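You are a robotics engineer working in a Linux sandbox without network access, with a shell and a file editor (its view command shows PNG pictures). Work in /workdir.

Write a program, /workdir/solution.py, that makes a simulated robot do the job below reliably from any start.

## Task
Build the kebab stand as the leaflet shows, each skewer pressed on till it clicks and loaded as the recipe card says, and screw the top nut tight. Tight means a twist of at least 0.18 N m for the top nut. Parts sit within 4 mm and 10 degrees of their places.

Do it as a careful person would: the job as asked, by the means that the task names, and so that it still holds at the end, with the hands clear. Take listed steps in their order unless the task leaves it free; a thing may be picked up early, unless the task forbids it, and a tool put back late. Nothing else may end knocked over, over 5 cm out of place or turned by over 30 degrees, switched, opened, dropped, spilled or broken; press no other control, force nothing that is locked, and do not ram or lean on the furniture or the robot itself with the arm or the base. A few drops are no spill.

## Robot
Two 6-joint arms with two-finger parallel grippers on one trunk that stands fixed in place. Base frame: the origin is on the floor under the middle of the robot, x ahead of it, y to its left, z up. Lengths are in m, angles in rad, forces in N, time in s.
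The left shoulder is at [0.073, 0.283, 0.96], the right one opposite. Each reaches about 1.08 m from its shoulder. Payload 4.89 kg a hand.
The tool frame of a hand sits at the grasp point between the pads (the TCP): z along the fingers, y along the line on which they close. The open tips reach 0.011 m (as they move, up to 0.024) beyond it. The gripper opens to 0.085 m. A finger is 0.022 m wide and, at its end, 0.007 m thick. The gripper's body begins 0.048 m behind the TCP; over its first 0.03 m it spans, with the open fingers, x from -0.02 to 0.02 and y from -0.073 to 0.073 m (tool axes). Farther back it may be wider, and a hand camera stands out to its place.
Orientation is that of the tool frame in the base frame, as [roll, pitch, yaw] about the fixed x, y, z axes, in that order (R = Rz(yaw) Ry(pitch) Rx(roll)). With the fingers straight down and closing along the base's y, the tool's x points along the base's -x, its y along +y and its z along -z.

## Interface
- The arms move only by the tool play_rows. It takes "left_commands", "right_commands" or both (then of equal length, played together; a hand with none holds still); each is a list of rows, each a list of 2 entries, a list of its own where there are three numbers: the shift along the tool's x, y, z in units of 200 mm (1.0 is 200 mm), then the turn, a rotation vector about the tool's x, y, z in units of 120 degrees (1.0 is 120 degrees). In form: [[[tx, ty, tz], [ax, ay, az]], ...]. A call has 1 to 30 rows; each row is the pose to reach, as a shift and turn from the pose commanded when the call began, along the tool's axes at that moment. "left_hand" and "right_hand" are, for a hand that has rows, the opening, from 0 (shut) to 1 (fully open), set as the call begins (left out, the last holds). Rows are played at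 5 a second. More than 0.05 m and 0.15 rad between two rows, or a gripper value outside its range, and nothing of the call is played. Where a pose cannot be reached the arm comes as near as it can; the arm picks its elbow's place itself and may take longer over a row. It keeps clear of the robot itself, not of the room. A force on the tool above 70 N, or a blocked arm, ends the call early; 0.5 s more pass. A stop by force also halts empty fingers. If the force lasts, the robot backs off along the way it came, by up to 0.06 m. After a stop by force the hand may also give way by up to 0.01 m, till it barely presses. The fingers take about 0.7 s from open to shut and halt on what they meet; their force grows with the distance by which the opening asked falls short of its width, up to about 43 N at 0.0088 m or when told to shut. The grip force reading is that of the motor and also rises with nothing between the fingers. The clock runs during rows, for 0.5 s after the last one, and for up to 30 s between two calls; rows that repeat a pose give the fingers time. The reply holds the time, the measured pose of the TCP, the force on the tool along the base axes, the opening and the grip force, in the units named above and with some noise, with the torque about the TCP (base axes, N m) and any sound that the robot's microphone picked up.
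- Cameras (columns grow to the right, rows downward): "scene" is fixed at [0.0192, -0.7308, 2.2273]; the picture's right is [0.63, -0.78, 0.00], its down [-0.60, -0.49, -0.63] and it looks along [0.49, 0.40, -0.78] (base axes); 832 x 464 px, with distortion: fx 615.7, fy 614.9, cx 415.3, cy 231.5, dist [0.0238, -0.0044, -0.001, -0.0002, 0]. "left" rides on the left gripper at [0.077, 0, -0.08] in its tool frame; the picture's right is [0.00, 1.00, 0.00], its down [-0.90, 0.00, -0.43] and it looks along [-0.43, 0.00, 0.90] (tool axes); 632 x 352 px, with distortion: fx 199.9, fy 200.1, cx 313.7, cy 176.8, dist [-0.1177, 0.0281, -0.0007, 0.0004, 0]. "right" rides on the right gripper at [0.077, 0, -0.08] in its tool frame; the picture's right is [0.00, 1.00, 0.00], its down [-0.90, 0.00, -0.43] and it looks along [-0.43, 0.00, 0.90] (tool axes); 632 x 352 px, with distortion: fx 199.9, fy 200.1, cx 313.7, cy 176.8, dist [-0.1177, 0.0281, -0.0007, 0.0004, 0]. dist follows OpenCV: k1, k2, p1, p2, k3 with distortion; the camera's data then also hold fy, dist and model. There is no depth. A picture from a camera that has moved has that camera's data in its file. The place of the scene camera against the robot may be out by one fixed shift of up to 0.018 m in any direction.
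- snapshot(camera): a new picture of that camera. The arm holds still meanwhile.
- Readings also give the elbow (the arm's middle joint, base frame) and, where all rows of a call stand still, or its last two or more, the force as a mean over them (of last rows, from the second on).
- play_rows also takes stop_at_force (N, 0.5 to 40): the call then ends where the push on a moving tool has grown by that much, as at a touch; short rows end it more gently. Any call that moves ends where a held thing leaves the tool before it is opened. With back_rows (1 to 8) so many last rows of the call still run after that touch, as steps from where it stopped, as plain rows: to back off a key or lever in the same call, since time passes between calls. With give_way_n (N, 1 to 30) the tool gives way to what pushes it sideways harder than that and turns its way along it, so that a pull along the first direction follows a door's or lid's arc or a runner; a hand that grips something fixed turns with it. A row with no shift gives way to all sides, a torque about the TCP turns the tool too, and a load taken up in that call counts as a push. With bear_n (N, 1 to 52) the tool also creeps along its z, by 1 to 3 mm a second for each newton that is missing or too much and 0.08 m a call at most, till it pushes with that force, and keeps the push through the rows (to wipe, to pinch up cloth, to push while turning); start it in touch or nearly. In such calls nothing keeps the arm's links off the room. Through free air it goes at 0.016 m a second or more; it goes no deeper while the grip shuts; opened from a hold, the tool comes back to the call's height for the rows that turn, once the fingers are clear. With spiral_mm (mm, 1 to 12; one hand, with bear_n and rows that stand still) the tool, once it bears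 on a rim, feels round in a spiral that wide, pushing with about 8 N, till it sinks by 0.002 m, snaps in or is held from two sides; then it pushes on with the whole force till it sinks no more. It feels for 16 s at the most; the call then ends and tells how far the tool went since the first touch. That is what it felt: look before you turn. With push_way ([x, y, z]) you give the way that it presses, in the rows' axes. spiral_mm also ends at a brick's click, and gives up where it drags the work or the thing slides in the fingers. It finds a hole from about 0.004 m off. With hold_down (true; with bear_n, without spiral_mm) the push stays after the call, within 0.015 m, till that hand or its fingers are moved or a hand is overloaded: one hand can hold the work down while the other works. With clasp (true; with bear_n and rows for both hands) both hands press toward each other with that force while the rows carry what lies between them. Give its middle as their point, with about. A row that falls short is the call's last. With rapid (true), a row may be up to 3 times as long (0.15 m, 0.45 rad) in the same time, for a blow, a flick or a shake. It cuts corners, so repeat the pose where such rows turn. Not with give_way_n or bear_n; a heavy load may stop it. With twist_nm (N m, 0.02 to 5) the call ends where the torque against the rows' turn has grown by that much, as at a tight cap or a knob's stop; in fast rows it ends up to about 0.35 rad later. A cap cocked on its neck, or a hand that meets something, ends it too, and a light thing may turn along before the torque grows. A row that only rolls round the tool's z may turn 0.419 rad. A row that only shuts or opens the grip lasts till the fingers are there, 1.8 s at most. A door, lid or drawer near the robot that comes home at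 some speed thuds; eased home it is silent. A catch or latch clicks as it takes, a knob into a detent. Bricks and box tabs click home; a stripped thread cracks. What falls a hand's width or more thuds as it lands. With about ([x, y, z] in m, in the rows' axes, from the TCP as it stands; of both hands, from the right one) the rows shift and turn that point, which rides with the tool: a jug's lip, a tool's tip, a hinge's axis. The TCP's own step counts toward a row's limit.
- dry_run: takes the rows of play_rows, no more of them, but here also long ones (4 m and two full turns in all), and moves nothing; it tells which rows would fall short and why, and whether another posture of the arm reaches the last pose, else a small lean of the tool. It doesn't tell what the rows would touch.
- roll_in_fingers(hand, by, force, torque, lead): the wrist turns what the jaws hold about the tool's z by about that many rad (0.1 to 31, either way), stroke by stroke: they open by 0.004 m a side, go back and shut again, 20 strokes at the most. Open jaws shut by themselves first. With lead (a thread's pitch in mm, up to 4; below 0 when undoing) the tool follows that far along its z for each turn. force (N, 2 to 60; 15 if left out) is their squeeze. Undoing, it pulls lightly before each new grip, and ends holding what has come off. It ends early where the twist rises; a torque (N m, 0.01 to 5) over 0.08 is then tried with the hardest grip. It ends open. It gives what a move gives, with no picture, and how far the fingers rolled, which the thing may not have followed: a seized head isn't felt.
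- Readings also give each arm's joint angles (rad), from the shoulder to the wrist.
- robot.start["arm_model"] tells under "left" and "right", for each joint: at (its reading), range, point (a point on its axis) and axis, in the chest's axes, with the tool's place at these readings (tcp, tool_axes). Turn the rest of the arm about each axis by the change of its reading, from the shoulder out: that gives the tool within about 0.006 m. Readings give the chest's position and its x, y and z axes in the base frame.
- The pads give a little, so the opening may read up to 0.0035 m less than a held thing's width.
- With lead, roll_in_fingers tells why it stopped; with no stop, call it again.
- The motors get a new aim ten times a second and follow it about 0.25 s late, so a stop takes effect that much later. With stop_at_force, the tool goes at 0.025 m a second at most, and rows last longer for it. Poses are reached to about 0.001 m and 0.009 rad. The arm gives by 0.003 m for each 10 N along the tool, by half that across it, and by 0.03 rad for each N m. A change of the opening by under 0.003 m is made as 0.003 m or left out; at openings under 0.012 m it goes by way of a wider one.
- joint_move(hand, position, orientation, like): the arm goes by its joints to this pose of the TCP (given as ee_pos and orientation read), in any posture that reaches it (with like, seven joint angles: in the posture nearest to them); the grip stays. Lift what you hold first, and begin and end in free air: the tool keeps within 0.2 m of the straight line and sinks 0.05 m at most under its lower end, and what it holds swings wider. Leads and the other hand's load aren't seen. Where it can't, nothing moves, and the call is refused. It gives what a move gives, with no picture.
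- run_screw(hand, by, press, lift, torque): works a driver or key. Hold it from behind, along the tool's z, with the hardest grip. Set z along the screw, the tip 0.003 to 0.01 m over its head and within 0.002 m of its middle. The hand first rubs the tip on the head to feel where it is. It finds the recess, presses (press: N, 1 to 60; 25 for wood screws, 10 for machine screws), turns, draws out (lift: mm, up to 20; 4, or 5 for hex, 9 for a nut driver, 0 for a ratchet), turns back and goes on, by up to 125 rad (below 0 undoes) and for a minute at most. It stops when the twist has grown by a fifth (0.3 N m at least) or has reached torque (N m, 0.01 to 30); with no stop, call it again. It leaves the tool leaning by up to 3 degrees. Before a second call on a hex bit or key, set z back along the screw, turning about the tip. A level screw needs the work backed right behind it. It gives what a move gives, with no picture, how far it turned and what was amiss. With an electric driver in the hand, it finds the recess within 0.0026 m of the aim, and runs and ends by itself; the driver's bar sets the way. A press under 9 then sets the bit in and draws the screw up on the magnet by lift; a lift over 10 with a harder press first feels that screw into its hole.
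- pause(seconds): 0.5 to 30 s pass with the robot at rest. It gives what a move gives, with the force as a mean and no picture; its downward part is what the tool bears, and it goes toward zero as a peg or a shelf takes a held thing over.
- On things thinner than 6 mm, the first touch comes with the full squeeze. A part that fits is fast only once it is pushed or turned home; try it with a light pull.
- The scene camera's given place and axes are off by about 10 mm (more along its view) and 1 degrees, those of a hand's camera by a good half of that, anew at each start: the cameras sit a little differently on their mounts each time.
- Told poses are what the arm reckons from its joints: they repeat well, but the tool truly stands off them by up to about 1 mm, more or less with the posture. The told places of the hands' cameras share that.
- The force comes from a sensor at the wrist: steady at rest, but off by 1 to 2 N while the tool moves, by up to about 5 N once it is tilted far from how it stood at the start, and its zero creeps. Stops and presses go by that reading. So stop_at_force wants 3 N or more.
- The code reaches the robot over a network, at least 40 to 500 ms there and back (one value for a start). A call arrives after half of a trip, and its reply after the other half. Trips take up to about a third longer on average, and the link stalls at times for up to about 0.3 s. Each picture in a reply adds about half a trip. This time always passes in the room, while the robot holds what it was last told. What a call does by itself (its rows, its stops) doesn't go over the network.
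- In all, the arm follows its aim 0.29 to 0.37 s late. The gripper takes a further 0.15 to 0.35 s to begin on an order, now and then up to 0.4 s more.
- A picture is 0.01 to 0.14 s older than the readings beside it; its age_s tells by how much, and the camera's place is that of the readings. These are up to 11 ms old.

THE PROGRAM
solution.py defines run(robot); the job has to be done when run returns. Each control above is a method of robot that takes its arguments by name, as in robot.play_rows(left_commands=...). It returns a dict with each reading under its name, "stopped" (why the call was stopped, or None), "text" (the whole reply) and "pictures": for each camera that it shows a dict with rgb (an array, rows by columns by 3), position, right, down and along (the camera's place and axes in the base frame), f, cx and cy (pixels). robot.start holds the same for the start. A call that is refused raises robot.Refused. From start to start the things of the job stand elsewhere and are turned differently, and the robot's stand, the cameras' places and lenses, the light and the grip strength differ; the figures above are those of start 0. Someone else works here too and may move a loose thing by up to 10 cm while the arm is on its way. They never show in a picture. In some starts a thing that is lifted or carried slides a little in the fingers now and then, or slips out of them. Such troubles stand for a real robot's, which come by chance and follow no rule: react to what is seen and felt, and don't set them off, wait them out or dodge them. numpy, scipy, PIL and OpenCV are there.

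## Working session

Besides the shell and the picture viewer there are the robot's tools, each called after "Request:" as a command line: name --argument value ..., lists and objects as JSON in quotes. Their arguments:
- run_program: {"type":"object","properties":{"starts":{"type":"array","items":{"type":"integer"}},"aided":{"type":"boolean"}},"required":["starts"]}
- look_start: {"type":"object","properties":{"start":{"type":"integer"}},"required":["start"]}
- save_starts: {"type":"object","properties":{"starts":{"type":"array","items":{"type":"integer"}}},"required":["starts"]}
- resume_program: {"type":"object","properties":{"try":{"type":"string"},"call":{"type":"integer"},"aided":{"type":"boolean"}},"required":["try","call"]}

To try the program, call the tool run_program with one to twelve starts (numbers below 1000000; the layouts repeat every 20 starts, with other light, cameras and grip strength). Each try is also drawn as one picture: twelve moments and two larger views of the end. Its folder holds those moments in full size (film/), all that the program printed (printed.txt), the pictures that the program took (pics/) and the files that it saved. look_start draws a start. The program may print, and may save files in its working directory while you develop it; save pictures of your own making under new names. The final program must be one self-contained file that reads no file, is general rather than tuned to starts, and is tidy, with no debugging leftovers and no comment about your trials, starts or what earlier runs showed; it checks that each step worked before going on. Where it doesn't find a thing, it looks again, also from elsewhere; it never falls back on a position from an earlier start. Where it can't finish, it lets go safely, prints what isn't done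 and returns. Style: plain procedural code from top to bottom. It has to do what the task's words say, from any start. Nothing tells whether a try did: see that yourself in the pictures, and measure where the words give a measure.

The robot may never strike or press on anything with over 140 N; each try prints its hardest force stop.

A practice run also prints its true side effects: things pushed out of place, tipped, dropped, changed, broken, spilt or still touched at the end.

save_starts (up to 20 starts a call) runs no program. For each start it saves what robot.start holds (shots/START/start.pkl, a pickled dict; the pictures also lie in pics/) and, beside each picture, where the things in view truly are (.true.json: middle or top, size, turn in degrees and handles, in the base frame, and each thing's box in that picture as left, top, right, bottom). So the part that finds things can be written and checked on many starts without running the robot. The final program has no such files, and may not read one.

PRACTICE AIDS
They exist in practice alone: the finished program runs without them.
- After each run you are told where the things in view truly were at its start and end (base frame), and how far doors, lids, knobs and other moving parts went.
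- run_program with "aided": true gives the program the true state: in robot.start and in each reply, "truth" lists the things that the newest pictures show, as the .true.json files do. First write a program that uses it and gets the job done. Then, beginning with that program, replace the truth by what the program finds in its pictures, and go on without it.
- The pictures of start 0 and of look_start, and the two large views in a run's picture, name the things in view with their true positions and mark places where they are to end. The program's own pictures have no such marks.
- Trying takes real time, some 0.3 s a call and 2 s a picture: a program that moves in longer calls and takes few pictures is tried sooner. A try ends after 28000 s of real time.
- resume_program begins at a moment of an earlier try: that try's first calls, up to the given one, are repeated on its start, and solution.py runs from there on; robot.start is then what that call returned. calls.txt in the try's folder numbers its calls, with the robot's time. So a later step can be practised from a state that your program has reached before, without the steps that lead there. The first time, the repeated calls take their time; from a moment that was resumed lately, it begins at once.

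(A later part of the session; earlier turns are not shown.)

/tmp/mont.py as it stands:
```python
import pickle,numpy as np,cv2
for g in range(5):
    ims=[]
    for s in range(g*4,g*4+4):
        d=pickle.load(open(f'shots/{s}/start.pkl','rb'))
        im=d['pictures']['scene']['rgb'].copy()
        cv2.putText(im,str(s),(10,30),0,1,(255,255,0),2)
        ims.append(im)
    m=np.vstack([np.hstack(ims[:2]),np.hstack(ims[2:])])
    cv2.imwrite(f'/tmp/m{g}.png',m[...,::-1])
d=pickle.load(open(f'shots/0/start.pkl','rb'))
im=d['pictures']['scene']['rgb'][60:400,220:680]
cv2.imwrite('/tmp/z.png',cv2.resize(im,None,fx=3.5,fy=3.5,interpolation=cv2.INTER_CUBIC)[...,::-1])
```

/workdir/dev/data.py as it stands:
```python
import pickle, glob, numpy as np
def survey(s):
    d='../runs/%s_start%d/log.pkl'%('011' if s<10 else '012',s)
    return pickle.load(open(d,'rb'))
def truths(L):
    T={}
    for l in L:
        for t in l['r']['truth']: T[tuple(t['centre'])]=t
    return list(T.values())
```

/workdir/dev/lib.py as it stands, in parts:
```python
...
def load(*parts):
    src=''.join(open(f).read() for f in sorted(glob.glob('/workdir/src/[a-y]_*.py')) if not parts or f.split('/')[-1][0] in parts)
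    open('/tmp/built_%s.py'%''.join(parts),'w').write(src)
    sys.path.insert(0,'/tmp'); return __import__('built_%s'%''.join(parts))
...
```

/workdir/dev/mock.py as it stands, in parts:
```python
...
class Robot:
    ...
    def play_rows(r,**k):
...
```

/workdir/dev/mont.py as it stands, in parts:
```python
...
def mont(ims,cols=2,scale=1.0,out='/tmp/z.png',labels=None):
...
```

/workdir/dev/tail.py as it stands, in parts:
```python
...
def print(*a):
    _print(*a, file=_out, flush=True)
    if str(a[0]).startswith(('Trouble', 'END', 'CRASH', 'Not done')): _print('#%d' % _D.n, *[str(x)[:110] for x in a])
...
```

```bash
cd /workdir && cat src/f_steps.py dev/tail.py dev/lib.py dev/mont.py
```

```text
# ---------------------------------------------------------------- taking and putting down

SEARCH = 0.0015 * np.concatenate([np.zeros((1, 3)), heading(np.radians([0, 180, 90, 270])),
                                  1.7 * heading(np.radians([45, 225, 135, 315]))])[:, :2]


def held_pose(hand):
    return job.tool[hand] @ job.grasp


def carrying_pose(place, height, yaw, tilt):
    """The hand pose that brings the underside of the held thing to this place and height."""
    pose = np.array([0, 0, 0, yaw, tilt], float)
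    pose[:3] = np.append(place, height) - (tool_frames(pose) @ job.grasp)[:3, 3]
    return pose


def bring_to(hand, place, height):
    """Shift the hand till the underside of the held thing is at this place and height."""
    for _ in range(3):
        miss = np.append(place, height) - held_pose(hand)[:3, 3]
        if np.linalg.norm(miss * [1, 1, 0.3]) < 0.0004:
            break
        shift(hand, miss)


def take(thing, plan):
    hand, kind = plan.hand, thing.kind
    _, _, width, hold = GRIP[kind]
    travel(hand, plan.grip + [0, 0, HOVER, 0, 0])
    set_opening(hand, width + PLAY)
    pose, share = measure(kind, thing.pose, [look(hand)], 0.008, TURNS.get(kind, (0.0,)), obstacles(thing))
    if share < 0.4:
        raise Trouble(f"the {kind} is no longer where it was")
    grip = plan.grip + [*(pose - thing.pose)[:3, 3], wrap(yaw_of(pose) - yaw_of(thing.pose)), 0]
    thing.pose = pose
    move(hand, grip + [0, 0, HOVER - 0.01, 0, 0])
    if lower(hand, job.pose[hand][2] - grip[2], 0.004):
        raise Trouble(f"the fingers met something on their way to the {kind}")
    if np.linalg.norm(grip[:3] - job.pose[hand][:3]) > 0.0008:
        shift(hand, grip[:3] - job.pose[hand][:3])
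    set_opening(hand, hold)
    if abs(job.width[hand] - width) > 0.004 or job.reply[f"{hand}_gripper_force"] < 2:
        raise Trouble(f"the fingers have not got the {kind}")
    thing.pose = measure(kind, thing.pose, [look(hand)], 0.004, TURNS.get(kind, (0.0,)), obstacles(thing))[0]
    job.held, job.grasp = thing, np.linalg.inv(job.tool[hand]) @ thing.pose
    shift(hand, (0.035 if kind == "skewer" else HOVER) * UP)
    look(hand)


def let_go(hand, pose):
    """Open the fingers a little, note where the thing will come to rest, and lift the hand off it."""
    thing = job.held
    set_opening(hand, GRIP[thing.kind][2] + PLAY)
    thing.pose, job.held = pose, None
    return thing


def put_down(plan):
    """Set the held thing on a free spot."""
    hand, goal = plan.hand, plan.goal
    travel(hand, carrying_pose(goal.place, goal.seat + 0.04, plan.yaw, plan.tilt))
    look(hand)
    lower(hand, 0.026, 0.005) or lower(hand, 0.022, 0.0015, force=3)
    pose = held_pose(hand)
    let_go(hand, frame([*apply(pose, [0, 0, SIZE[job.held.kind][1] / 2])[:2], goal.seat], yaw_of(pose)))
    shift(hand, HOVER * UP)


# ---------------------------------------------------------------- putting things on the stand

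def check_stand(view):
    """Measure the stand anew in this view."""
    blockers = [balls_of(thing.kind, thing.pose) for thing in job.things
                if thing is not job.stand and thing is not job.held]
    if job.held:
        blockers.append(balls_of(job.held.kind, held_pose(view.hand)))
    pose, share = measure("stand", job.stand.pose, [view], 0.006, TURNS["stand"], np.concatenate(blockers))
    if share < 0.4:
        raise Trouble("the stand is no longer where it was")
    move_stand(pose)


def thread(plan):
    """Bring the held thing over its rod or peg, and lower it on to it till it may be let go."""
    hand, kind = plan.hand, job.held.kind
    travel(hand, carrying_pose(plan.goal.place, plan.goal.entry + 0.015, plan.yaw, plan.tilt))
    view = look(hand)
    check_stand(view)
    goal = stand_goal(kind, plan.goal.peg)
    if kind == "holder":
        turn = wrap(goal.yaw - yaw_of(held_pose(hand)), 2 * np.pi / 3)
        move(hand, carrying_pose(goal.place, goal.entry + 0.008, job.pose[hand][3] + turn, plan.tilt))
    for offset in SEARCH:
        bring_to(hand, goal.place + offset, goal.entry + 0.004)
        touched = lower(hand, 0.018, 0.0015)
        if held_pose(hand)[2, 3] < goal.entry - (0.003 if kind == "nut" else 0.006):
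            break
        shift(hand, 0.004 * UP)
    else:
        raise Trouble(f"the {kind} does not go on")
    if kind in FOODS:
        touched = touched or lower(hand, held_pose(hand)[2, 3] - plan.release, 0.005)
    elif not touched:
        touched = lower(hand, held_pose(hand)[2, 3] - goal.seat - 0.004, 0.003) or lower(hand, 0.009, 0.0015)
    return goal, touched


def leave_on_stand(hand, goal):
    """Let go of the held thing, and rise over it and its rod."""
    thing = let_go(hand, frame([*goal.place, goal.seat], yaw_of(held_pose(hand))))
    thing.placed, thing.peg = True, goal.peg
    top = max(goal.entry, goal.seat + SIZE[thing.kind][1])
    rise = top + 0.036 - job.pose[hand][2]
    shift(hand, rise * UP)
    return thing


def press_home(hand, skewer):
    """Press on the skewer's point with the end of a finger till it clicks."""
    set_opening(hand, 0.0)
    point = apply(skewer.pose, [0, 0, SIZE["skewer"][1] + 0.006])
    for _ in range(2):
        shift(hand, point - apply(job.tool[hand], [0, 0.0035, finger_reach(0.0)]))
    look(hand)
    lower(hand, 0.012, 0.0015)
    for force in (15, 25, 35, 45):
        play(hand, np.array([job.tool[hand]] * 6), bear_n=force, push_way=downward(hand))
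        if "snap" in str(job.reply.get("heard")):
            break
    else:
        raise Trouble("the skewer has not clicked")
    shift(hand, 0.025 * UP)
    set_opening(hand, 0.04)


def turned_poses(pose, axis, angles):
    """A hand pose turned about the upright line through this point."""
    poses = np.tile(pose, (len(angles), 1))
    poses[:, :3] = axis + Rotation.from_rotvec(np.outer(angles, UP)).apply(pose[:3] - axis)
    poses[:, 3] += angles
    return poses


def screw_tight(hand):
    """Run the held nut down its thread in strokes of whole flats, then pull it tight."""
    width = GRIP["nut"][2]
    axis, balls = held_pose(hand)[:3, 3], obstacles()
    angles = np.arange(-12, 13) * STROKE / 4
    free = clearance(hand, turned_poses(job.pose[hand], axis, angles), width + PLAY, balls) > 0.002
    back = min(np.argmin(np.append(free[13:], False)) // 4, 2) * STROKE
    ahead = np.clip(np.argmin(np.append(free[11::-1], False)) // 4, 1, 3) * STROKE
    back = min(back, np.pi - ahead)
    home, stroke, turned = job.pose[hand].copy(), ahead, 0.0
    while True:
        angles = -np.linspace(0, stroke, 2 + int(stroke / 0.12))[1:]
        poses = turned_poses(home, axis, angles + stroke - ahead)
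        poses[:, 2] -= (turned - angles) * THREAD_PITCH / (2 * np.pi)
        if play(hand, tool_frames(poses), twist_nm=0.1):
            break
        turned, stroke = turned + stroke, back + ahead
        if turned > 20 * np.pi:
            raise Trouble("the nut turns without getting tight")
        set_opening(hand, width + PLAY)
        poses = turned_poses(home, axis, np.linspace(-ahead, back, 2 + int(stroke / 0.13))[1:])
        poses[:, 2] -= turned * THREAD_PITCH / (2 * np.pi)
        play(hand, tool_frames(np.concatenate([poses, poses[-1:]])))
        set_opening(hand, 0.0)
    set_opening(hand, width + PLAY)
    set_opening(hand, 0.0)
    play(hand, np.array([job.tool[hand]] * 6), bear_n=12, push_way=downward(hand))
    poses = turned_poses(job.pose[hand], axis, -np.linspace(0, 0.3, 21)[1:])
    if not play(hand, tool_frames(poses), twist_nm=0.26):
        raise Trouble("the nut does not get tight")


def fit_on(kind, peg=None):
    """Put one thing of this kind in its place on the stand."""
    while True:
        if not loose(kind):
            raise Trouble(f"no {kind} is to be seen")
        plan, thing = plan_step(loose(kind), stand_goal(kind, peg))
        take(thing, plan)
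        if plan.goal.on_stand:
            break
        put_down(plan)
    goal, touched = thread(plan)
    if kind == "nut":
        screw_tight(plan.hand)
    leave_on_stand(plan.hand, goal)
    if kind == "skewer":
        press_home(plan.hand, thing)
    check_stand(look(plan.hand))


def clear_behind_stand():
    """Bring out the pieces that the loaded skewers would keep the hands from."""
    pegs = [stand_goal("skewer", peg).place for peg in range(3)]
    loaded = np.concatenate([row_of_balls((*place, TABLE), (*place, COLLAR_TOP), 0.024) for place in pegs])
    for thing in [thing for kind in FOODS for thing in loose(kind)]:
        balls = np.concatenate([obstacles(thing), loaded])
        if any(np.sum(pick_options(hand, thing, tilt, balls)[1] < 1.5) > 1 for tilt in TILTS for hand in SIDE):
            continue
        plan = next(filter(None, (plan_carry(thing, spot) for spot in free_spots(thing)[:10])), None)
        if plan:
            take(thing, plan)
            put_down(plan)


# ---------------------------------------------------------------- the job

def back_off():
    """Let go of what the hand holds, and lift it clear."""
    hand = job.hand
    job.held = None
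    set_opening(hand, min(job.width[hand] + PLAY, 0.085))
    shift(hand, 0.05 * UP)


def persist(step, *arguments):
    """Do a step; after a trouble, look over the table again and try once more."""
    for attempt in range(5):
        try:
            if attempt:
                back_off()
                if step is not survey:
                    survey()
            return step(*arguments)
        except Trouble as trouble:
            print(f"Trouble: {trouble}.")
    raise Trouble("giving up")


def prepare(robot):
    chest = np.array(robot.start["chest position"])
    job.robot, job.hand, job.held = robot, "left", None
    job.shoulder = {hand: chest + robot.start["arm_model"][hand]["point"][0] for hand in SIDE}
    job.tool, job.pose, job.width = {}, {}, {}
    job.mount, job.casts = {hand: np.zeros(6) for hand in SIDE}, {hand: [] for hand in SIDE}
    job.calibrated, job.surveys, job.card_looks = set(), 0, 0
    job.board, job.signs = frame([0, 0, TABLE]), ground_grid(CELL, TABLE)[-1]
    job.stand = SimpleNamespace(kind="stand", pose=frame([0, 0, TABLE]), placed=True, peg=None)
    job.things = []
    note(robot.start)


def run(robot):
    prepare(robot)
    try:
        travel("right", PARKED["right"])
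        persist(survey)
        persist(learn_recipe)
        persist(clear_behind_stand)
        for peg in range(3):
            persist(fit_on, "skewer", peg)
        for layer in zip(*job.recipe):
            for peg, kind in enumerate(layer):
                persist(fit_on, kind, peg)
        for kind in POST_PARTS:
            persist(fit_on, kind)
    except Trouble as trouble:
        print(trouble)
        back_off()
    travel(job.hand, PARKED[job.hand])


# ======================================================================= DEV ONLY
import pickle as _pk, time as _tm, functools as _ft
np.set_printoptions(suppress=True, precision=4, linewidth=220)
_D = SimpleNamespace(n=0, truth={}, views=0, t0=_tm.time(), last=None, ctx='', lastview=None)
_KIND = {'kebab': 'stand', 'butter': 'cup', 'three-armed': 'holder', 'upright': 'skewer'}
def _kind(t):
    n = t['name'].split()[0]; return _KIND.get(n, n)
class _Proxy:
    def __init__(s, robot): s.robot = robot; s.start = robot.start; s.Refused = robot.Refused
    def __getattr__(s, name):
        def call(**kw):
            _D.n += 1
            r = getattr(s.robot, name)(**kw)
            if name == 'snapshot': _D.last = r
            else:
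                h = 'left' if 'left_commands' in kw else 'right'
                ex = {k: (np.round(v, 3) if k != 'push_way' else '') for k, v in kw.items() if not k.endswith('commands')}
                if ex or r['stopped'] or r.get('heard'):
                    print('  #%d t%.0f %s' % (_D.n, r['clock'], h[0]), ' '.join('%s=%s' % (k.split('_')[-1 if k.endswith('hand') else 0], v) for k, v in ex.items()), np.array(r[h + '_ee_pos']), 'F', r[h + '_wrist_force'], 'Tz', r[h + '_ft_torque'][2], 'w', r[h + '_gripper_width'], r[h + '_gripper_force'],
                          ('STOP ' + r['stopped'].split(':', 1)[-1][:38]) if r['stopped'] else '', r.get('heard') or '')
            return r
        return call
def _true_base(t):
    k = _kind(t); c = np.array(t['centre']); a = np.radians(t['yaw'])
    if k == 'stand': c -= 0.0295 * heading(a)
    if k == 'holder': c -= 0.013 * heading(a + np.pi / 2); a += np.pi / 2
    return c, a
def _err(kind, pose):
    tr = [t for t in (_D.last or {}).get('truth', []) if _kind(t) == kind]
    if not tr: return 'no truth'
    mid = apply(pose, [0, 0, SIZE[kind][1] / 2]); t = min(tr, key=lambda t: np.linalg.norm(_true_base(t)[0] - mid)); c, a = _true_base(t)
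    return 'err %s%s tilt %s' % (((mid - c) * 1000).round(1), ' yaw %.1f' % np.degrees(wrap(yaw_of(pose) - a, 2 * np.pi / 3)) if kind in ('stand', 'holder') else '', t['tilt'])
def _state():
    return {k: v for k, v in vars(job).items() if k not in ('robot', 'reply')}
_look = look
def look(hand):
    import sys
    pic = job.robot.snapshot(camera=hand)["pictures"][hand]
    view = make_view(hand, pic, job.tool[hand], job.width[hand]); _D.views += 1
    ctx = sys._getframe(1).f_code.co_name
    _pk.dump(dict(n=_D.n, ctx=ctx, hand=hand, pic=dict(pic), tool=job.tool[hand], width=job.width[hand], truth=_D.last.get('truth'), job=_state()), open('v%04d.pk' % _D.n, 'wb'))
    if job.held: print('  #%d held %s in %s:' % (_D.n, job.held.kind, ctx), _err(job.held.kind, held_pose(hand)))
    return view
_measure = measure
def measure(kind, pose, views, *a, **k):
    p, q = _measure(kind, pose, views, *a, **k)
    if len(views) == 1 and _D.ctx != 'take_stock': print('  #%d measure %s q%.2f moved %s %.1f' % (_D.n, kind, q, ((p - pose)[:3, 3] * 1000).round(1), np.degrees(wrap(yaw_of(p) - yaw_of(pose)))), _err(kind, p))
    return p, q
def _wrap(name, show=lambda *a: ''):
    f = globals()[name]
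    def g(*a, **k):
        if name in ('fit_on', 'clear_behind_stand'): _pk.dump(_state(), open('s%04d.pk' % _D.n, 'wb'))
        print('#%d real %.0f %s' % (_D.n, _tm.time() - _D.t0, name.upper()), show(*a)); _D.ctx = name
        r = f(*a, **k); _D.ctx = ''
        if name == 'take_stock': print('   mount', job.mount, '\n   ', ' '.join('%s%s%s' % (t.kind[:3], t.pose[:2, 3].round(3), '/' * int(lean_of(t.pose) > 0.1)) for t in job.things if not t.placed or t is job.stand))
        return r
    globals()[name] = g
for _n in ('survey', 'take_stock', 'clear_behind_stand', 'screw_tight', 'back_off'): _wrap(_n)
_wrap('fit_on', lambda *a: a)
_wrap('take', lambda t, p: '%s %s %s tilt %.0f yaw %.0f -> %.0f %s rel %.3f cost %.1f' % (t.kind, t.pose[:3, 3].round(3), p.hand, np.degrees(p.tilt), np.degrees(p.grip[3]), np.degrees(p.yaw), 'stand' if p.goal.on_stand else p.goal.place, p.release, p.cost))
_run = run
_out = open('log.txt', 'w'); _print = print
def print(*a):
    _print(*a, file=_out, flush=True)
    if str(a[0]).startswith(('Trouble', 'END', 'CRASH', 'Not done')): _print('#%d' % _D.n, *[str(x)[:110] for x in a])
def run(robot):
    import traceback
    try: _run(_Proxy(robot))
    except Exception as e: print('CRASH', repr(e)); print(' ' + traceback.format_exc())
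    print('END real %.0f' % (_tm.time() - _D.t0))
import sys,glob,pickle,numpy as np
from data import *
from mont import mont
def load(*parts):
    src=''.join(open(f).read() for f in sorted(glob.glob('/workdir/src/[a-y]_*.py')) if not parts or f.split('/')[-1][0] in parts)
    open('/tmp/built_%s.py'%''.join(parts),'w').write(src)
    sys.path.insert(0,'/tmp'); return __import__('built_%s'%''.join(parts))
def reset(S):
    S.job.mount={h:np.zeros(6) for h in S.SIDE}; S.job.casts={h:[] for h in S.SIDE}
np.set_printoptions(suppress=True,precision=4,linewidth=200)
KIND={'kebab':'stand','butter':'cup','three-armed':'holder','upright':'skewer'}
def kind_of(t): n=t['name'].split()[0]; return KIND.get(n,n)
import sys,pickle,cv2,numpy as np
def mont(ims,cols=2,scale=1.0,out='/tmp/z.png',labels=None):
    ims=[cv2.resize(i,None,fx=scale,fy=scale,interpolation=cv2.INTER_CUBIC if scale>1 else cv2.INTER_AREA) if scale!=1 else i.copy() for i in ims]
    h=max(i.shape[0] for i in ims); w=max(i.shape[1] for i in ims)
    rows=(len(ims)+cols-1)//cols
    M=np.zeros((rows*h,cols*w,3),np.uint8)
    for k,i in enumerate(ims):
        i=np.ascontiguousarray(i)
        if labels: cv2.putText(i,str(labels[k]),(4,16),0,0.5,(255,255,0),1)
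        M[k//cols*h:k//cols*h+i.shape[0],k%cols*w:k%cols*w+i.shape[1]]=i
    cv2.imwrite(out,M[...,::-1])
if __name__=='__main__':
    L=pickle.load(open(sys.argv[1]+'/log.pkl','rb'))
    idx=[int(a) for a in sys.argv[2].split(',')]
    mont([L[i]['pic']['rgb'] for i in idx],int(sys.argv[4]) if len(sys.argv)>4 else 2,float(sys.argv[3]) if len(sys.argv)>3 else 1.3,labels=[f"{i} {L[i]['tag']}" for i in idx])
```

```bash
cd /workdir && ls runs/014_start10 | grep -v '^v0' | head -50; grep -n "hand=" runs/014_start10/log.txt | sed -n 1,5p; grep -n -A40 "^#28[0-9] .*FIT_ON\|^#29[0-9] .*FIT_ON" runs/014_start10/log.txt | cut -c1-200 | head -70
```

```text
calls.txt
film
film.png
log.txt
pics
printed.txt
s0045.pk
s0075.pk
s0104.pk
s0134.pk
s0155.pk
s0175.pk
s0227.pk
s0247.pk
s0269.pk
s0291.pk
s0338.pk
s0388.pk
s0438.pk
s0486.pk
solution.py
2:  #3 t8 r hand=1.0 [ 0.4997 -0.5002  1.0502] F [0.1, -0.2, -0.2] Tz 0.0 w 0.0852 0.1  
3:  #26 t60 l hand=1.0 [0.4994 0.4995 1.0497] F [0.0, -0.1, 0.3] Tz 0.0 w 0.0852 0.0  
10:  #48 t139 r hand=0.224 [ 0.7002 -0.3152  0.9124] F [0.3, -0.7, 0.0] Tz -0.03 w 0.0188 0.1  
13:  #52 t146 r hand=0.0 [ 0.7011 -0.3151  0.8567] F [0.4, -0.3, 0.3] Tz 0.01 w 0.0048 30.8  
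19:  #65 t170 r hand=0.224 [0.7647 0.0255 0.8629] F [0.0, -0.3, 0.6] Tz 0.0 w 0.0188 0.1  
148:#291 real 615 FIT_ON ('tomato', 2)
149-#291 real 619 TAKE tomato [0.883 0.496 0.74 ] left tilt 0 yaw 70 -> 70 stand rel 0.820 cost 1.3
150-  #294 t653 l hand=0.635 [0.8819 0.4964 0.8235] F [-0.2, 0.0, 0.2] Tz 0.0 w 0.0552 0.1  
151-  #295 measure tomato q1.00 moved [-0.   0.6  0. ] 0.0 err [-0.3  0.3  0. ] tilt 0
152-  #297 t659 l stop=4 [0.8828 0.4957 0.7681] F [-0.2, 0.3, 1.0] Tz 0.0 w 0.0552 0.1  
153-  #298 t661 l hand=0.435 [0.8828 0.4957 0.7685] F [0.0, 0.4, 0.7] Tz -0.01 w 0.0436 1.5 STOP  the held thing left the tool; the com 
154-Trouble: the thing slipped out of the left hand.
155-#298 real 637 BACK_OFF 
156-  #299 t662 l hand=0.678 [0.8827 0.4957 0.7687] F [-0.2, 0.5, 0.9] Tz -0.01 w 0.0576 0.1  
157-#300 real 640 SURVEY 
158-  #301 t666 l hand=1.0 [0.8829 0.4956 0.8187] F [0.0, 0.1, -0.6] Tz -0.03 w 0.0852 0.1  
159-  #314 t698 r hand=1.0 [ 0.5009 -0.5001  1.0496] F [0.2, -0.4, 0.2] Tz -0.01 w 0.0852 0.0  
160-#338 real 720 TAKE_STOCK 
161-   mount {'right': array([-0.0052, -0.0015,  0.0003, -0.0094,  0.0041, -0.0021]), 'left': array([-0.0011,  0.0007, -0.0078,  0.0055, -0.0019,  0.0096])} 
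162-    sta[ 0.788 -0.02 ] hol[ 0.846 -0.372] cup[ 0.779 -0.531] nut[ 0.729 -0.439] cor[0.634 0.029] cor[0.669 0.131] oni[0.693 0.395]/ cou[0.801 0.114]/ tom[0.884 0.496] tom[0.82  0.183] tom[0.804 0.
163-#338 real 729 FIT_ON ('tomato', 2)
164-#338 real 733 TAKE tomato [0.884 0.496 0.74 ] left tilt 0 yaw 70 -> 70 stand rel 0.820 cost 1.4
165-  #342 t785 l hand=0.635 [0.8828 0.4966 0.8221] F [-0.4, 0.3, 0.2] Tz -0.01 w 0.0544 0.0  
166-  #343 measure tomato q1.00 moved [-0.9 -0.1  0. ] 0.0 err [-0.4  0.3  0. ] tilt 0
167-  #345 t791 l stop=4 [0.883  0.4964 0.768 ] F [-0.3, 0.5, 0.5] Tz -0.02 w 0.0544 0.0  
168-  #346 t792 l hand=0.435 [0.8831 0.4964 0.7689] F [-0.3, 0.5, 2.5] Tz -0.01 w 0.032 16.0  
169-Trouble: the fingers have not got the tomato.
170-#346 real 760 BACK_OFF 
171-  #347 t794 l hand=0.541 [0.883  0.4963 0.7681] F [0.0, 0.4, 0.4] Tz 0.0 w 0.046 0.0  
172-#348 real 763 SURVEY 
173-  #349 t798 l hand=1.0 [0.8828 0.4964 0.8181] F [0.2, 0.3, -0.1] Tz -0.02 w 0.0848 0.1  
174-  #364 t833 r hand=1.0 [ 0.5002 -0.5006  1.0491] F [0.1, -0.1, 0.2] Tz -0.02 w 0.0852 0.0  
175-#388 real 844 TAKE_STOCK 
176-   mount {'right': array([-0.0052, -0.0015,  0.0003, -0.0094,  0.0041, -0.0021]), 'left': array([-0.0011,  0.0007, -0.0078,  0.0055, -0.0019,  0.0096])} 
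177-    sta[ 0.788 -0.02 ] hol[ 0.847 -0.372] cup[ 0.78  -0.532] nut[ 0.729 -0.439] cor[0.634 0.029] cor[0.669 0.131] oni[0.693 0.395]/ cou[0.801 0.114]/ tom[0.82  0.182] tom[0.803 0.433] tom[0.883 0.
178-#388 real 853 FIT_ON ('tomato', 2)
179-#388 real 857 TAKE tomato [0.883 0.496 0.74 ] left tilt 0 yaw 70 -> 70 stand rel 0.820 cost 1.4
180-  #392 t921 l hand=0.635 [0.8814 0.4985 0.8224] F [-0.5, 0.6, 0.2] Tz -0.02 w 0.054 0.0  
181-  #393 measure tomato q0.65 moved [0.2 0.5 0. ] 0.0 err [-0.1  0.3  0. ] tilt 0
182-  #395 t927 l stop=4 [0.8834 0.4962 0.7683] F [-0.3, 0.4, 0.4] Tz 0.0 w 0.054 0.0  
183-  #396 t929 l hand=0.435 [0.8835 0.4962 0.7683] F [-0.1, 0.5, 0.4] Tz -0.01 w 0.0368 0.1  
184-Trouble: the fingers have not got the tomato.
185-#396 real 883 BACK_OFF 
186-  #397 t930 l hand=0.598 [0.8835 0.4962 0.7683] F [-0.1, 0.4, 0.5] Tz 0.0 w 0.0508 0.0  
187-#398 real 886 SURVEY 
188-  #399 t934 l hand=1.0 [0.8836 0.4964 0.8183] F [0.0, 0.5, -0.4] Tz -0.02 w 0.0848 0.0  
```

```bash
cd /workdir && for s in 0 4 10 15; do echo == $s; grep -E "TAKE |hand=0\.(4|5|0 |6)" runs/014_start$s/log.txt | awk '/TAKE/{k=$5; tl=$0; n=0; sub(/.*tilt/,"tilt",tl); split(tl,a," "); t=a[2]; next} {n++; if(n==2){ s=$0; sub(/.* w /,"w ",s); print $1,k,"tilt",t,$4,s}}' | cut -c1-110; done
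```

```text
== 0
#53 courgette tilt -39 hand=0.447 w 0.0394 5.2  
#95 skewer tilt 0 hand=0.0 w 0.0 34.4  
#170 skewer tilt 0 hand=0.0 w 0.0 34.5  
#198 skewer tilt 0 hand=0.0 w 0.0 34.7  
#281 onion tilt 0 hand=0.494 w 0.0432 3.9  
#299 courgette tilt 0 hand=0.447 w 0.0391 4.6  
#320 onion tilt -15 hand=0.494 w 0.0435 4.5  
#340 courgette tilt -20 hand=0.447 w 0.0394 5.5  
#392 courgette tilt 0 hand=0.447 w 0.0394 5.3  
#415 tomato tilt 0 hand=0.435 w 0.0377 2.4  
#433 tomato tilt 0 hand=0.435 w 0.0381 3.4  
#455 courgette tilt 0 hand=0.447 w 0.0394 11.1  
#473 courgette tilt 0 hand=0.447 w 0.0394 5.9  
#497 tomato tilt -20 hand=0.435 w 0.0384 3.2  
#549 tomato tilt -5 hand=0.435 w 0.0381 3.1  
#593 tomato tilt -20 hand=0.435 w 0.0381 3.6  
#644 tomato tilt 0 hand=0.435 w 0.0384 2.9  
#703 onion tilt -32 hand=0.494 w 0.0435 3.3  
#724 holder tilt 0 hand=0.0 w 0.0241 42.4  
== 4
#67 skewer tilt 0 hand=0.0 w 0.0 30.1  
#99 skewer tilt 0 hand=0.0 w 0.0 29.4  
#129 skewer tilt 0 hand=0.0 w 0.0 29.3  
#151 corn tilt 0 hand=0.699 w 0.059 0.0  
#205 corn tilt 0 hand=0.699 w 0.059 0.1  
#257 corn tilt 0 hand=0.699 w 0.059 0.1  
#330 onion tilt 0 hand=0.494 w 0.0436 4.9  
#350 courgette tilt 0 hand=0.447 w 0.04 4.8  
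#373 onion tilt 0 hand=0.494 w 0.0439 3.5  
#395 courgette tilt 0 hand=0.447 w 0.04 4.0  
#418 tomato tilt 0 hand=0.435 w 0.0385 3.1  
#440 courgette tilt 0 hand=0.447 w 0.04 4.5  
#461 tomato tilt -5 hand=0.435 w 0.0385 3.2  
#505 tomato tilt -5 hand=0.435 w 0.0385 4.0  
#550 onion tilt 0 hand=0.494 w 0.0436 4.0  
#573 holder tilt 0 hand=0.0 w 0.0241 37.0  
#629 holder tilt 0 hand=0.0 w 0.0241 36.8  
#674 nut tilt 0 hand=0.0 w 0.0335 36.9  
== 10
#67 skewer tilt 0 hand=0.0 w 0.0 27.2  
#95 skewer tilt 0 hand=0.0 w 0.0 26.9  
#125 skewer tilt 0 hand=0.0 w 0.0 27.7  
#161 onion tilt 5 hand=0.494 w 0.044 3.9  
#183 courgette tilt 0 hand=0.447 w 0.0392 13.1  
#235 courgette tilt 0 hand=0.447 w 0.04 4.8  
#255 onion tilt -15 hand=0.494 w 0.0436 5.2  
#277 courgette tilt 5 hand=0.447 w 0.0396 5.0  
#298 tomato tilt 0 hand=0.435 w 0.0436 1.5 STOP  the held thing left the tool; the com 
#346 tomato tilt 0 hand=0.435 w 0.032 16.0  
#396 tomato tilt 0 hand=0.435 w 0.0368 0.1  
#446 tomato tilt 0 hand=0.435 w 0.0368 0.0  
#494 tomato tilt 0 hand=0.435 w 0.0368 0.1  
== 15
#78 skewer tilt 15 hand=0.0 w 0.0 31.3  
#193 skewer tilt 0 hand=0.0 w 0.0 30.9  
```

```bash
cd /workdir/dev && cat > vv.py <<'EOF'
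import sys,pickle,glob,numpy as np
from mont import mont
# usage: vv.py run n1,n2,... [scale cols crop]
run=sys.argv[1]; ns=[int(x) for x in sys.argv[2].split(',')]
scale=float(sys.argv[3]) if len(sys.argv)>3 else 1.0; cols=int(sys.argv[4]) if len(sys.argv)>4 else 2
crop=[int(x) for x in sys.argv[5].split(',')] if len(sys.argv)>5 else None
have=sorted(int(f[-7:-3]) for f in glob.glob('/workdir/runs/%s/v*.pk'%run))
ims=[];lab=[]
for n in ns:
    n=min(have,key=lambda h:abs(h-n)); d=pickle.load(open('/workdir/runs/%s/v%04d.pk'%(run,n),'rb')); im=d['pic']['rgb']
    if im.dtype!=np.uint8: im=(np.clip(im,0,1)*255).astype(np.uint8)
    if crop: im=im[crop[1]:crop[3],crop[0]:crop[2]]
    ims.append(im); lab.append('%d %s'%(n,d['ctx']))
mont(ims,cols,scale,labels=lab)
EOF
python3 vv.py 014_start10 295,343,393,443 3 2 200,100,440,300; sed -n '290,300p' ../runs/014_start10/calls.txt | cut -c1-300; python3 - <<'EOF'
import pickle
for n in (295,343,393):
    d=pickle.load(open('/workdir/runs/014_start10/v%04d.pk'%n,'rb'))
    for t in d['truth']:
        if 'tomato' in t['name']: print(n,t)
EOF
```

```text
290 638.6 s play_rows
291 639.1 s snapshot
292 647.4 s play_rows
293 651.8 s play_rows
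294 652.9 s play_rows
295 653.3 s snapshot
296 655.2 s play_rows
297 658.6 s play_rows
298 660.8 s play_rows
299 662.4 s play_rows
300 664.4 s play_rows
295 {'name': 'tomato chunk', 'centre': [0.883, 0.496, 0.751], 'size': [0.04, 0.04, 0.022], 'yaw': 77.0, 'tilt': 0, 'foot_top_z': [0.74, 0.762]}
295 {'name': 'tomato chunk', 'centre': [0.82, 0.183, 0.759], 'size': [0.04, 0.04, 0.022], 'yaw': 13.0, 'tilt': 0, 'foot_top_z': [0.748, 0.77]}
295 {'name': 'tomato chunk', 'centre': [0.804, 0.433, 0.751], 'size': [0.04, 0.04, 0.022], 'yaw': -27.0, 'tilt': 0, 'foot_top_z': [0.74, 0.762]}
343 {'name': 'tomato chunk', 'centre': [0.883, 0.496, 0.751], 'size': [0.04, 0.04, 0.022], 'yaw': 78.0, 'tilt': 0, 'foot_top_z': [0.74, 0.762]}
343 {'name': 'tomato chunk', 'centre': [0.82, 0.183, 0.759], 'size': [0.04, 0.04, 0.022], 'yaw': 13.0, 'tilt': 0, 'foot_top_z': [0.748, 0.77]}
343 {'name': 'tomato chunk', 'centre': [0.804, 0.433, 0.751], 'size': [0.04, 0.04, 0.022], 'yaw': -27.0, 'tilt': 0, 'foot_top_z': [0.74, 0.762]}
393 {'name': 'tomato chunk', 'centre': [0.883, 0.496, 0.751], 'size': [0.04, 0.04, 0.022], 'yaw': 78.0, 'tilt': 0, 'foot_top_z': [0.74, 0.762]}
393 {'name': 'tomato chunk', 'centre': [0.82, 0.183, 0.759], 'size': [0.04, 0.04, 0.022], 'yaw': 13.0, 'tilt': 0, 'foot_top_z': [0.748, 0.77]}
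393 {'name': 'tomato chunk', 'centre': [0.804, 0.433, 0.751], 'size': [0.04, 0.04, 0.022], 'yaw': -27.0, 'tilt': 0, 'foot_top_z': [0.74, 0.762]}
```

View /tmp/z.png

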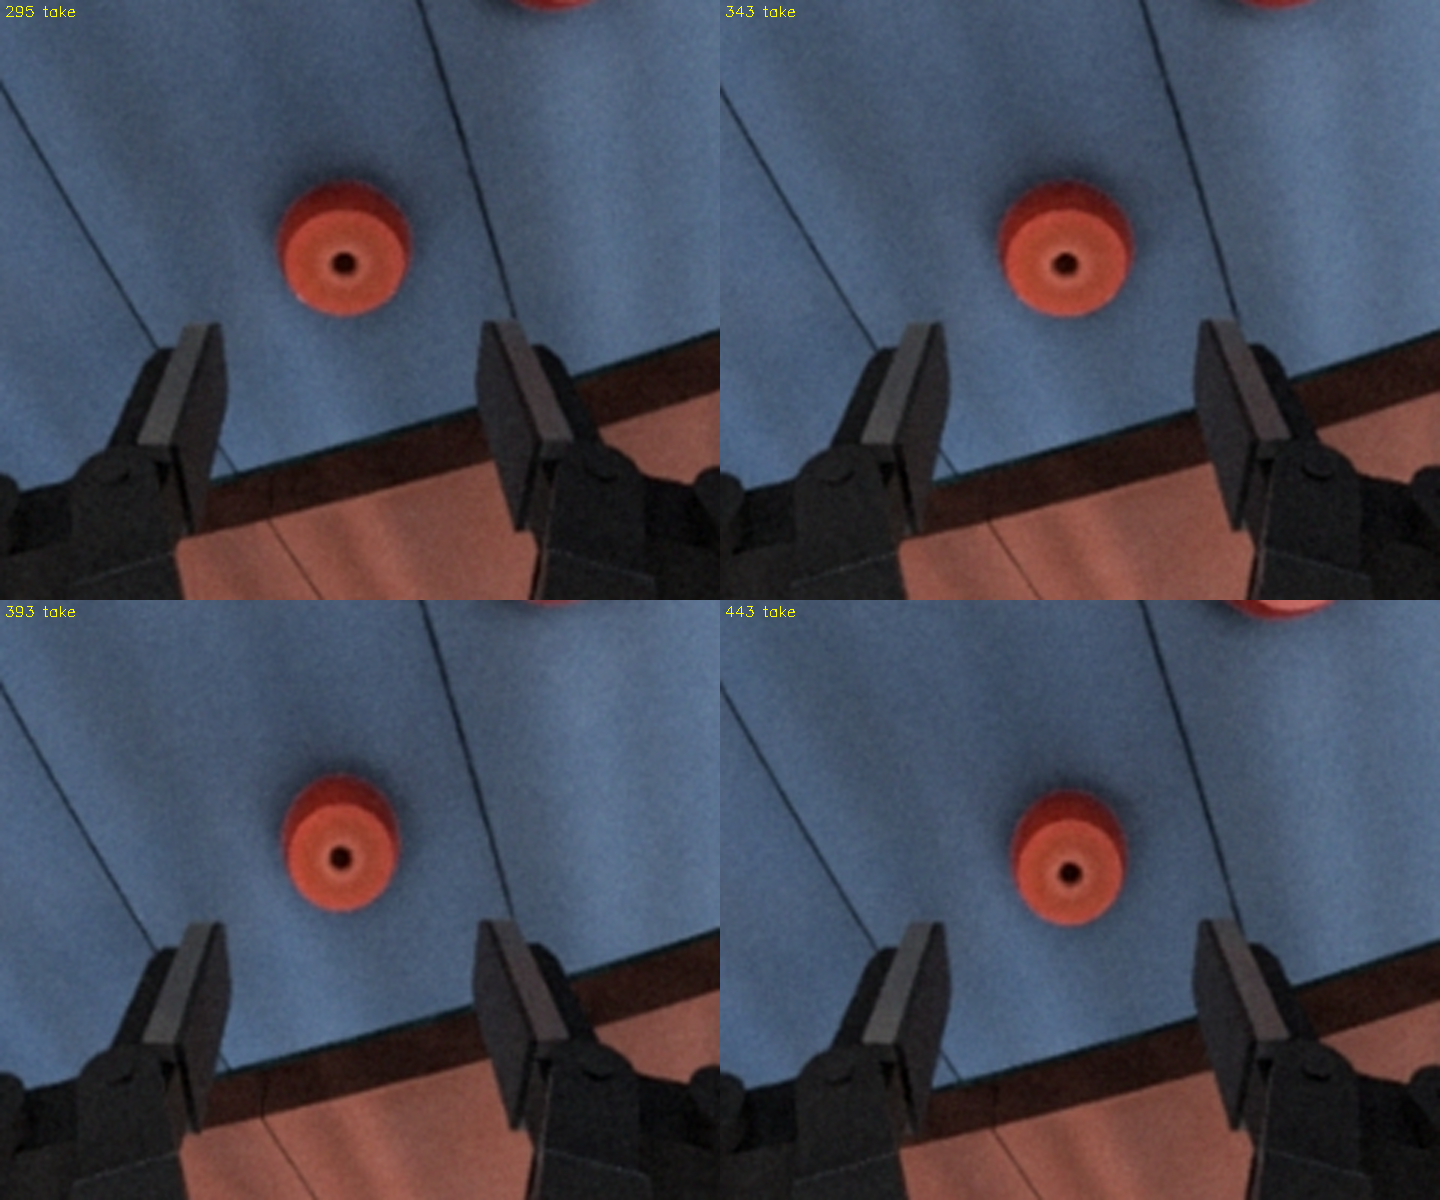

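```bash
cd /workdir && for s in 0 4 10; do echo == $s; grep -B6 "slipped out" runs/014_start$s/log.txt | grep -v "measure\|TAKE\|FIT_ON" | cut -c1-150; done; echo; grep -A14 "^#44[0-9] .*TAKE " runs/014_start0/log.txt | cut -c1-170
```

```text
== 0
  #339 t782 l stop=4 [0.9821 0.3703 0.778 ] F [-1.2, 0.9, 2.4] Tz 0.02 w 0.0547 0.2  
  #340 t784 l hand=0.447 [0.9819 0.3703 0.7779] F [-1.2, 1.1, 2.7] Tz 0.02 w 0.0394 5.5  
  #343 held courgette in take: err [ 0.6  0.2 -0. ] tilt 0
  #344 t791 l  [ 0.8085 -0.0807  0.9043] F [-1.2, 0.7, 2.1] Tz 0.0 w 0.0381 0.1 STOP  the held thing left the tool; the com thud
Trouble: the courgette slipped out of the left hand.
--
  #495 t1150 l stop=4 [1.0112 0.2453 0.7784] F [-2.0, 0.9, 2.2] Tz 0.02 w 0.0551 0.0  
  #497 t1153 l hand=0.435 [1.0106 0.2451 0.7774] F [-2.1, 1.0, 2.4] Tz 0.03 w 0.0384 3.2  
  #500 held tomato in take: err [ 0.1 -0.6  0.4] tilt 0
  #501 t1160 l  [ 0.8249 -0.0937  0.8996] F [-1.6, 0.9, 2.2] Tz 0.01 w 0.0371 0.0 STOP  the held thing left the tool; the com thud
Trouble: the tomato slipped out of the left hand.
--
  #592 t1382 l stop=4 [0.9891 0.1224 0.7778] F [-1.5, 1.8, 2.1] Tz -0.07 w 0.0541 0.1  
  #593 t1384 l hand=0.435 [0.9891 0.1224 0.7782] F [-1.4, 1.7, 2.9] Tz -0.07 w 0.0381 3.6  
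  #596 held tomato in take: err [ 0.8 -1.2  0.2] tilt 1
  #597 t1390 l  [ 0.7208 -0.2152  0.9131] F [-1.3, 1.7, 1.6] Tz -0.06 w 0.0371 0.1 STOP  the held thing left the tool; the com thud
Trouble: the tomato slipped out of the left hand.
== 4
  #144 t288 l hand=0.729 [0.7047 0.49   0.8237] F [-0.2, 0.3, 0.5] Tz 0.01 w 0.0623 0.0  
  #147 t293 l stop=4 [0.706  0.4908 0.7678] F [-0.3, -0.1, 0.4] Tz 0.0 w 0.0623 0.1  
  #148 t294 l hand=0.529 [0.706  0.4909 0.7678] F [-0.3, 0.2, 0.5] Tz 0.0 w 0.0475 6.3  
  #150 t296 l  [0.7055 0.4906 0.8231] F [0.2, -0.2, -0.6] Tz -0.01 w 0.0454 0.2 STOP  the held thing left the tool; the com 
Trouble: the corn slipped out of the left hand.
--
  #198 t418 l hand=0.729 [0.7048 0.49   0.8234] F [-0.3, -0.4, -0.1] Tz 0.0 w 0.0623 0.1  
  #201 t422 l stop=4 [0.7051 0.4909 0.7678] F [0.5, 0.0, 0.7] Tz 0.02 w 0.0623 0.1  
  #202 t424 l hand=0.529 [0.705  0.4909 0.7677] F [0.3, 0.0, 0.3] Tz 0.01 w 0.0475 6.7  
  #204 t426 l  [0.7048 0.4905 0.8231] F [0.0, -0.2, -0.5] Tz -0.02 w 0.0454 0.0 STOP  the held thing left the tool; the com 
Trouble: the corn slipped out of the left hand.
--
  #250 t540 l hand=0.729 [0.7049 0.4906 0.8231] F [-0.4, 0.2, 0.2] Tz -0.01 w 0.0623 0.0  
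  #253 t545 l stop=4 [0.7064 0.4903 0.7683] F [0.0, 0.0, 0.3] Tz 0.02 w 0.0623 0.0  
  #254 t546 l hand=0.529 [0.7064 0.4903 0.7682] F [0.2, -0.1, 0.4] Tz 0.01 w 0.0472 6.2  
  #256 t548 l  [0.7059 0.4902 0.8231] F [0.4, 0.1, -0.7] Tz -0.03 w 0.0454 0.0 STOP  the held thing left the tool; the com 
Trouble: the corn slipped out of the left hand.
--
  #572 t1194 r stop=4 [ 0.8087 -0.2064  0.77  ] F [-0.5, -0.7, -0.4] Tz 0.02 w 0.0382 0.1  
  #573 t1195 r hand=0.0 [ 0.8086 -0.2064  0.7701] F [-0.5, -0.8, -0.4] Tz 0.03 w 0.0241 37.0  
  #576 held holder in take: err [-0.5  0.1  0.3] yaw -0.5 tilt 0
  #577 t1199 r  [ 0.7661 -0.1591  0.8918] F [-0.7, -0.7, -2.0] Tz -0.01 w 0.0 28.7 STOP  the held thing left the tool; the com 
Trouble: the holder slipped out of the right hand.
== 10
  #178 t385 l hand=0.647 [0.8677 0.3448 0.8309] F [0.0, -0.4, 0.2] Tz 0.0 w 0.0552 0.0  
  #181 t391 l stop=4 [0.8676 0.345  0.7752] F [0.7, -0.3, 0.2] Tz 0.0 w 0.0552 0.1  
  #183 t394 l hand=0.447 [0.8669 0.3458 0.7766] F [0.6, 0.0, 0.3] Tz -0.01 w 0.0392 13.1  
  #185 t396 l  [0.8666 0.3457 0.7947] F [0.2, 0.1, -0.2] Tz -0.03 w 0.0396 3.4 STOP  the held thing left the tool; the com 
Trouble: the courgette slipped out of the left hand.
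--
  #294 t653 l hand=0.635 [0.8819 0.4964 0.8235] F [-0.2, 0.0, 0.2] Tz 0.0 w 0.0552 0.1  
  #297 t659 l stop=4 [0.8828 0.4957 0.7681] F [-0.2, 0.3, 1.0] Tz 0.0 w 0.0552 0.1  
  #298 t661 l hand=0.435 [0.8828 0.4957 0.7685] F [0.0, 0.4, 0.7] Tz -0.01 w 0.0436 1.5 STOP  the held thing left the tool; the com 
Trouble: the thing slipped out of the left hand.

#447 real 1047 TAKE courgette [0.729 0.338 0.746] left tilt 0 yaw 0 -> 0 [0.7  0.06] rel 0.740 cost -0.1
  #451 t1050 l hand=0.647 [0.7269 0.3386 0.8283] F [-1.4, 0.8, 1.5] Tz 0.01 w 0.0544 0.1  
  #452 measure courgette q1.00 moved [-0.1  0.7  0. ] 0.0 err [ 1.2 -0.4  0.3] tilt 18
  #454 t1056 l stop=4 [0.7263 0.3387 0.7742] F [-1.3, 0.8, 1.3] Tz 0.0 w 0.0544 0.0  
  #455 t1058 l hand=0.447 [0.7261 0.3386 0.7745] F [-1.6, 1.0, 1.1] Tz -0.01 w 0.0394 11.1  
  #456 measure courgette q0.59 moved [ 0.6 -0.2  0. ] 0.0 err [ 0.7 -0.6  0.3] tilt 18
  #458 held courgette in take: err [ 1.  -0.4  0.4] tilt 18
  #461 held courgette in put_down: err [ 1.2 -0.6  0.4] tilt 18
  #462 t1070 l stop=4 [0.6964 0.0605 0.7818] F [-1.5, 0.8, 1.6] Tz -0.01 w 0.0394 5.6  
  #463 t1073 l stop=3 [0.6967 0.0603 0.7683] F [-1.7, 0.6, 1.1] Tz -0.01 w 0.0394 5.8 STOP  the force on the tool changed by as m 
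  #464 t1074 l hand=0.647 [0.6969 0.0604 0.7686] F [-1.8, 0.6, 1.4] Tz -0.02 w 0.0551 0.1  
#465 real 1091 TAKE courgette [0.697 0.06  0.74 ] right tilt 0 yaw 160 -> 160 stand rel 0.814 cost 1.1
  #469 t1094 r hand=0.647 [0.6958 0.0612 0.8235] F [0.0, -0.3, -0.5] Tz -0.01 w 0.0541 0.0  
  #470 measure courgette q0.96 moved [-0.2  0.7  0. ] 0.0 err [ 0.  -0.1  0.5] tilt 0
  #472 t1099 r stop=4 [0.6975 0.061  0.768 ] F [0.5, -0.1, 0.0] Tz 0.0 w 0.0537 0.1  
```

```bash
cd /workdir && cat runs/014_start10/printed.txt | head -30; sed -n '340,348p' runs/014_start10/calls.txt; ls runs/014_start10/film runs/014_start10/pics | head -30
```

```text
#185 Trouble: the courgette slipped out of the left hand.
#298 Trouble: the thing slipped out of the left hand.
#346 Trouble: the fingers have not got the tomato.
#396 Trouble: the fingers have not got the tomato.
#446 Trouble: the fingers have not got the tomato.
#494 Trouble: the fingers have not got the tomato.
#497 END real 1134
340 778.3 s play_rows
341 782.9 s play_rows
342 785.0 s play_rows
343 785.4 s snapshot
344 787.3 s play_rows
345 790.7 s play_rows
346 792.5 s play_rows
347 793.8 s play_rows
348 795.8 s play_rows
runs/014_start10/film:
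00_0s.png
01_44s.png
02_88s.png
03_147s.png
04_207s.png
05_296s.png
06_367s.png
07_516s.png
08_726s.png
09_910s.png
10_1065s.png
11_1204s.png

runs/014_start10/pics:
000_left.json
000_left.png
000_right.json
000_right.png
000_scene.json
000_scene.png
006_right.json
006_right.png
009_right.json
009_right.png
012_right.json
012_right.png
015_right.json
015_right.png
017_right.json
```

```bash
cd /workdir && cat > solution.py <<'EOF'
import numpy as np
def run(robot):
    still=[[[0,0,0],[0,0,0]]]
    def show(tag,r): print(tag,'t%.1f'%r['clock'],r['left_ee_pos'],r['left_wrist_force'],r['left_gripper_width'],r['left_gripper_force'],r['stopped'],r.get('heard'))
    r=robot.play_rows(left_commands=still,left_hand=0.037/0.085); show('close',r); print(r['text'][:700])
    for k in range(5): show('p',robot.pause(seconds=0.5))
    for rep in range(3):
        show('open',robot.play_rows(left_commands=still,left_hand=0.054/0.085))
        show('p',robot.pause(seconds=0.5))
        show('close',robot.play_rows(left_commands=still,left_hand=0.037/0.085))
        for k in range(3): show('p',robot.pause(seconds=0.5))
EOF
```

```text
(no output)
```

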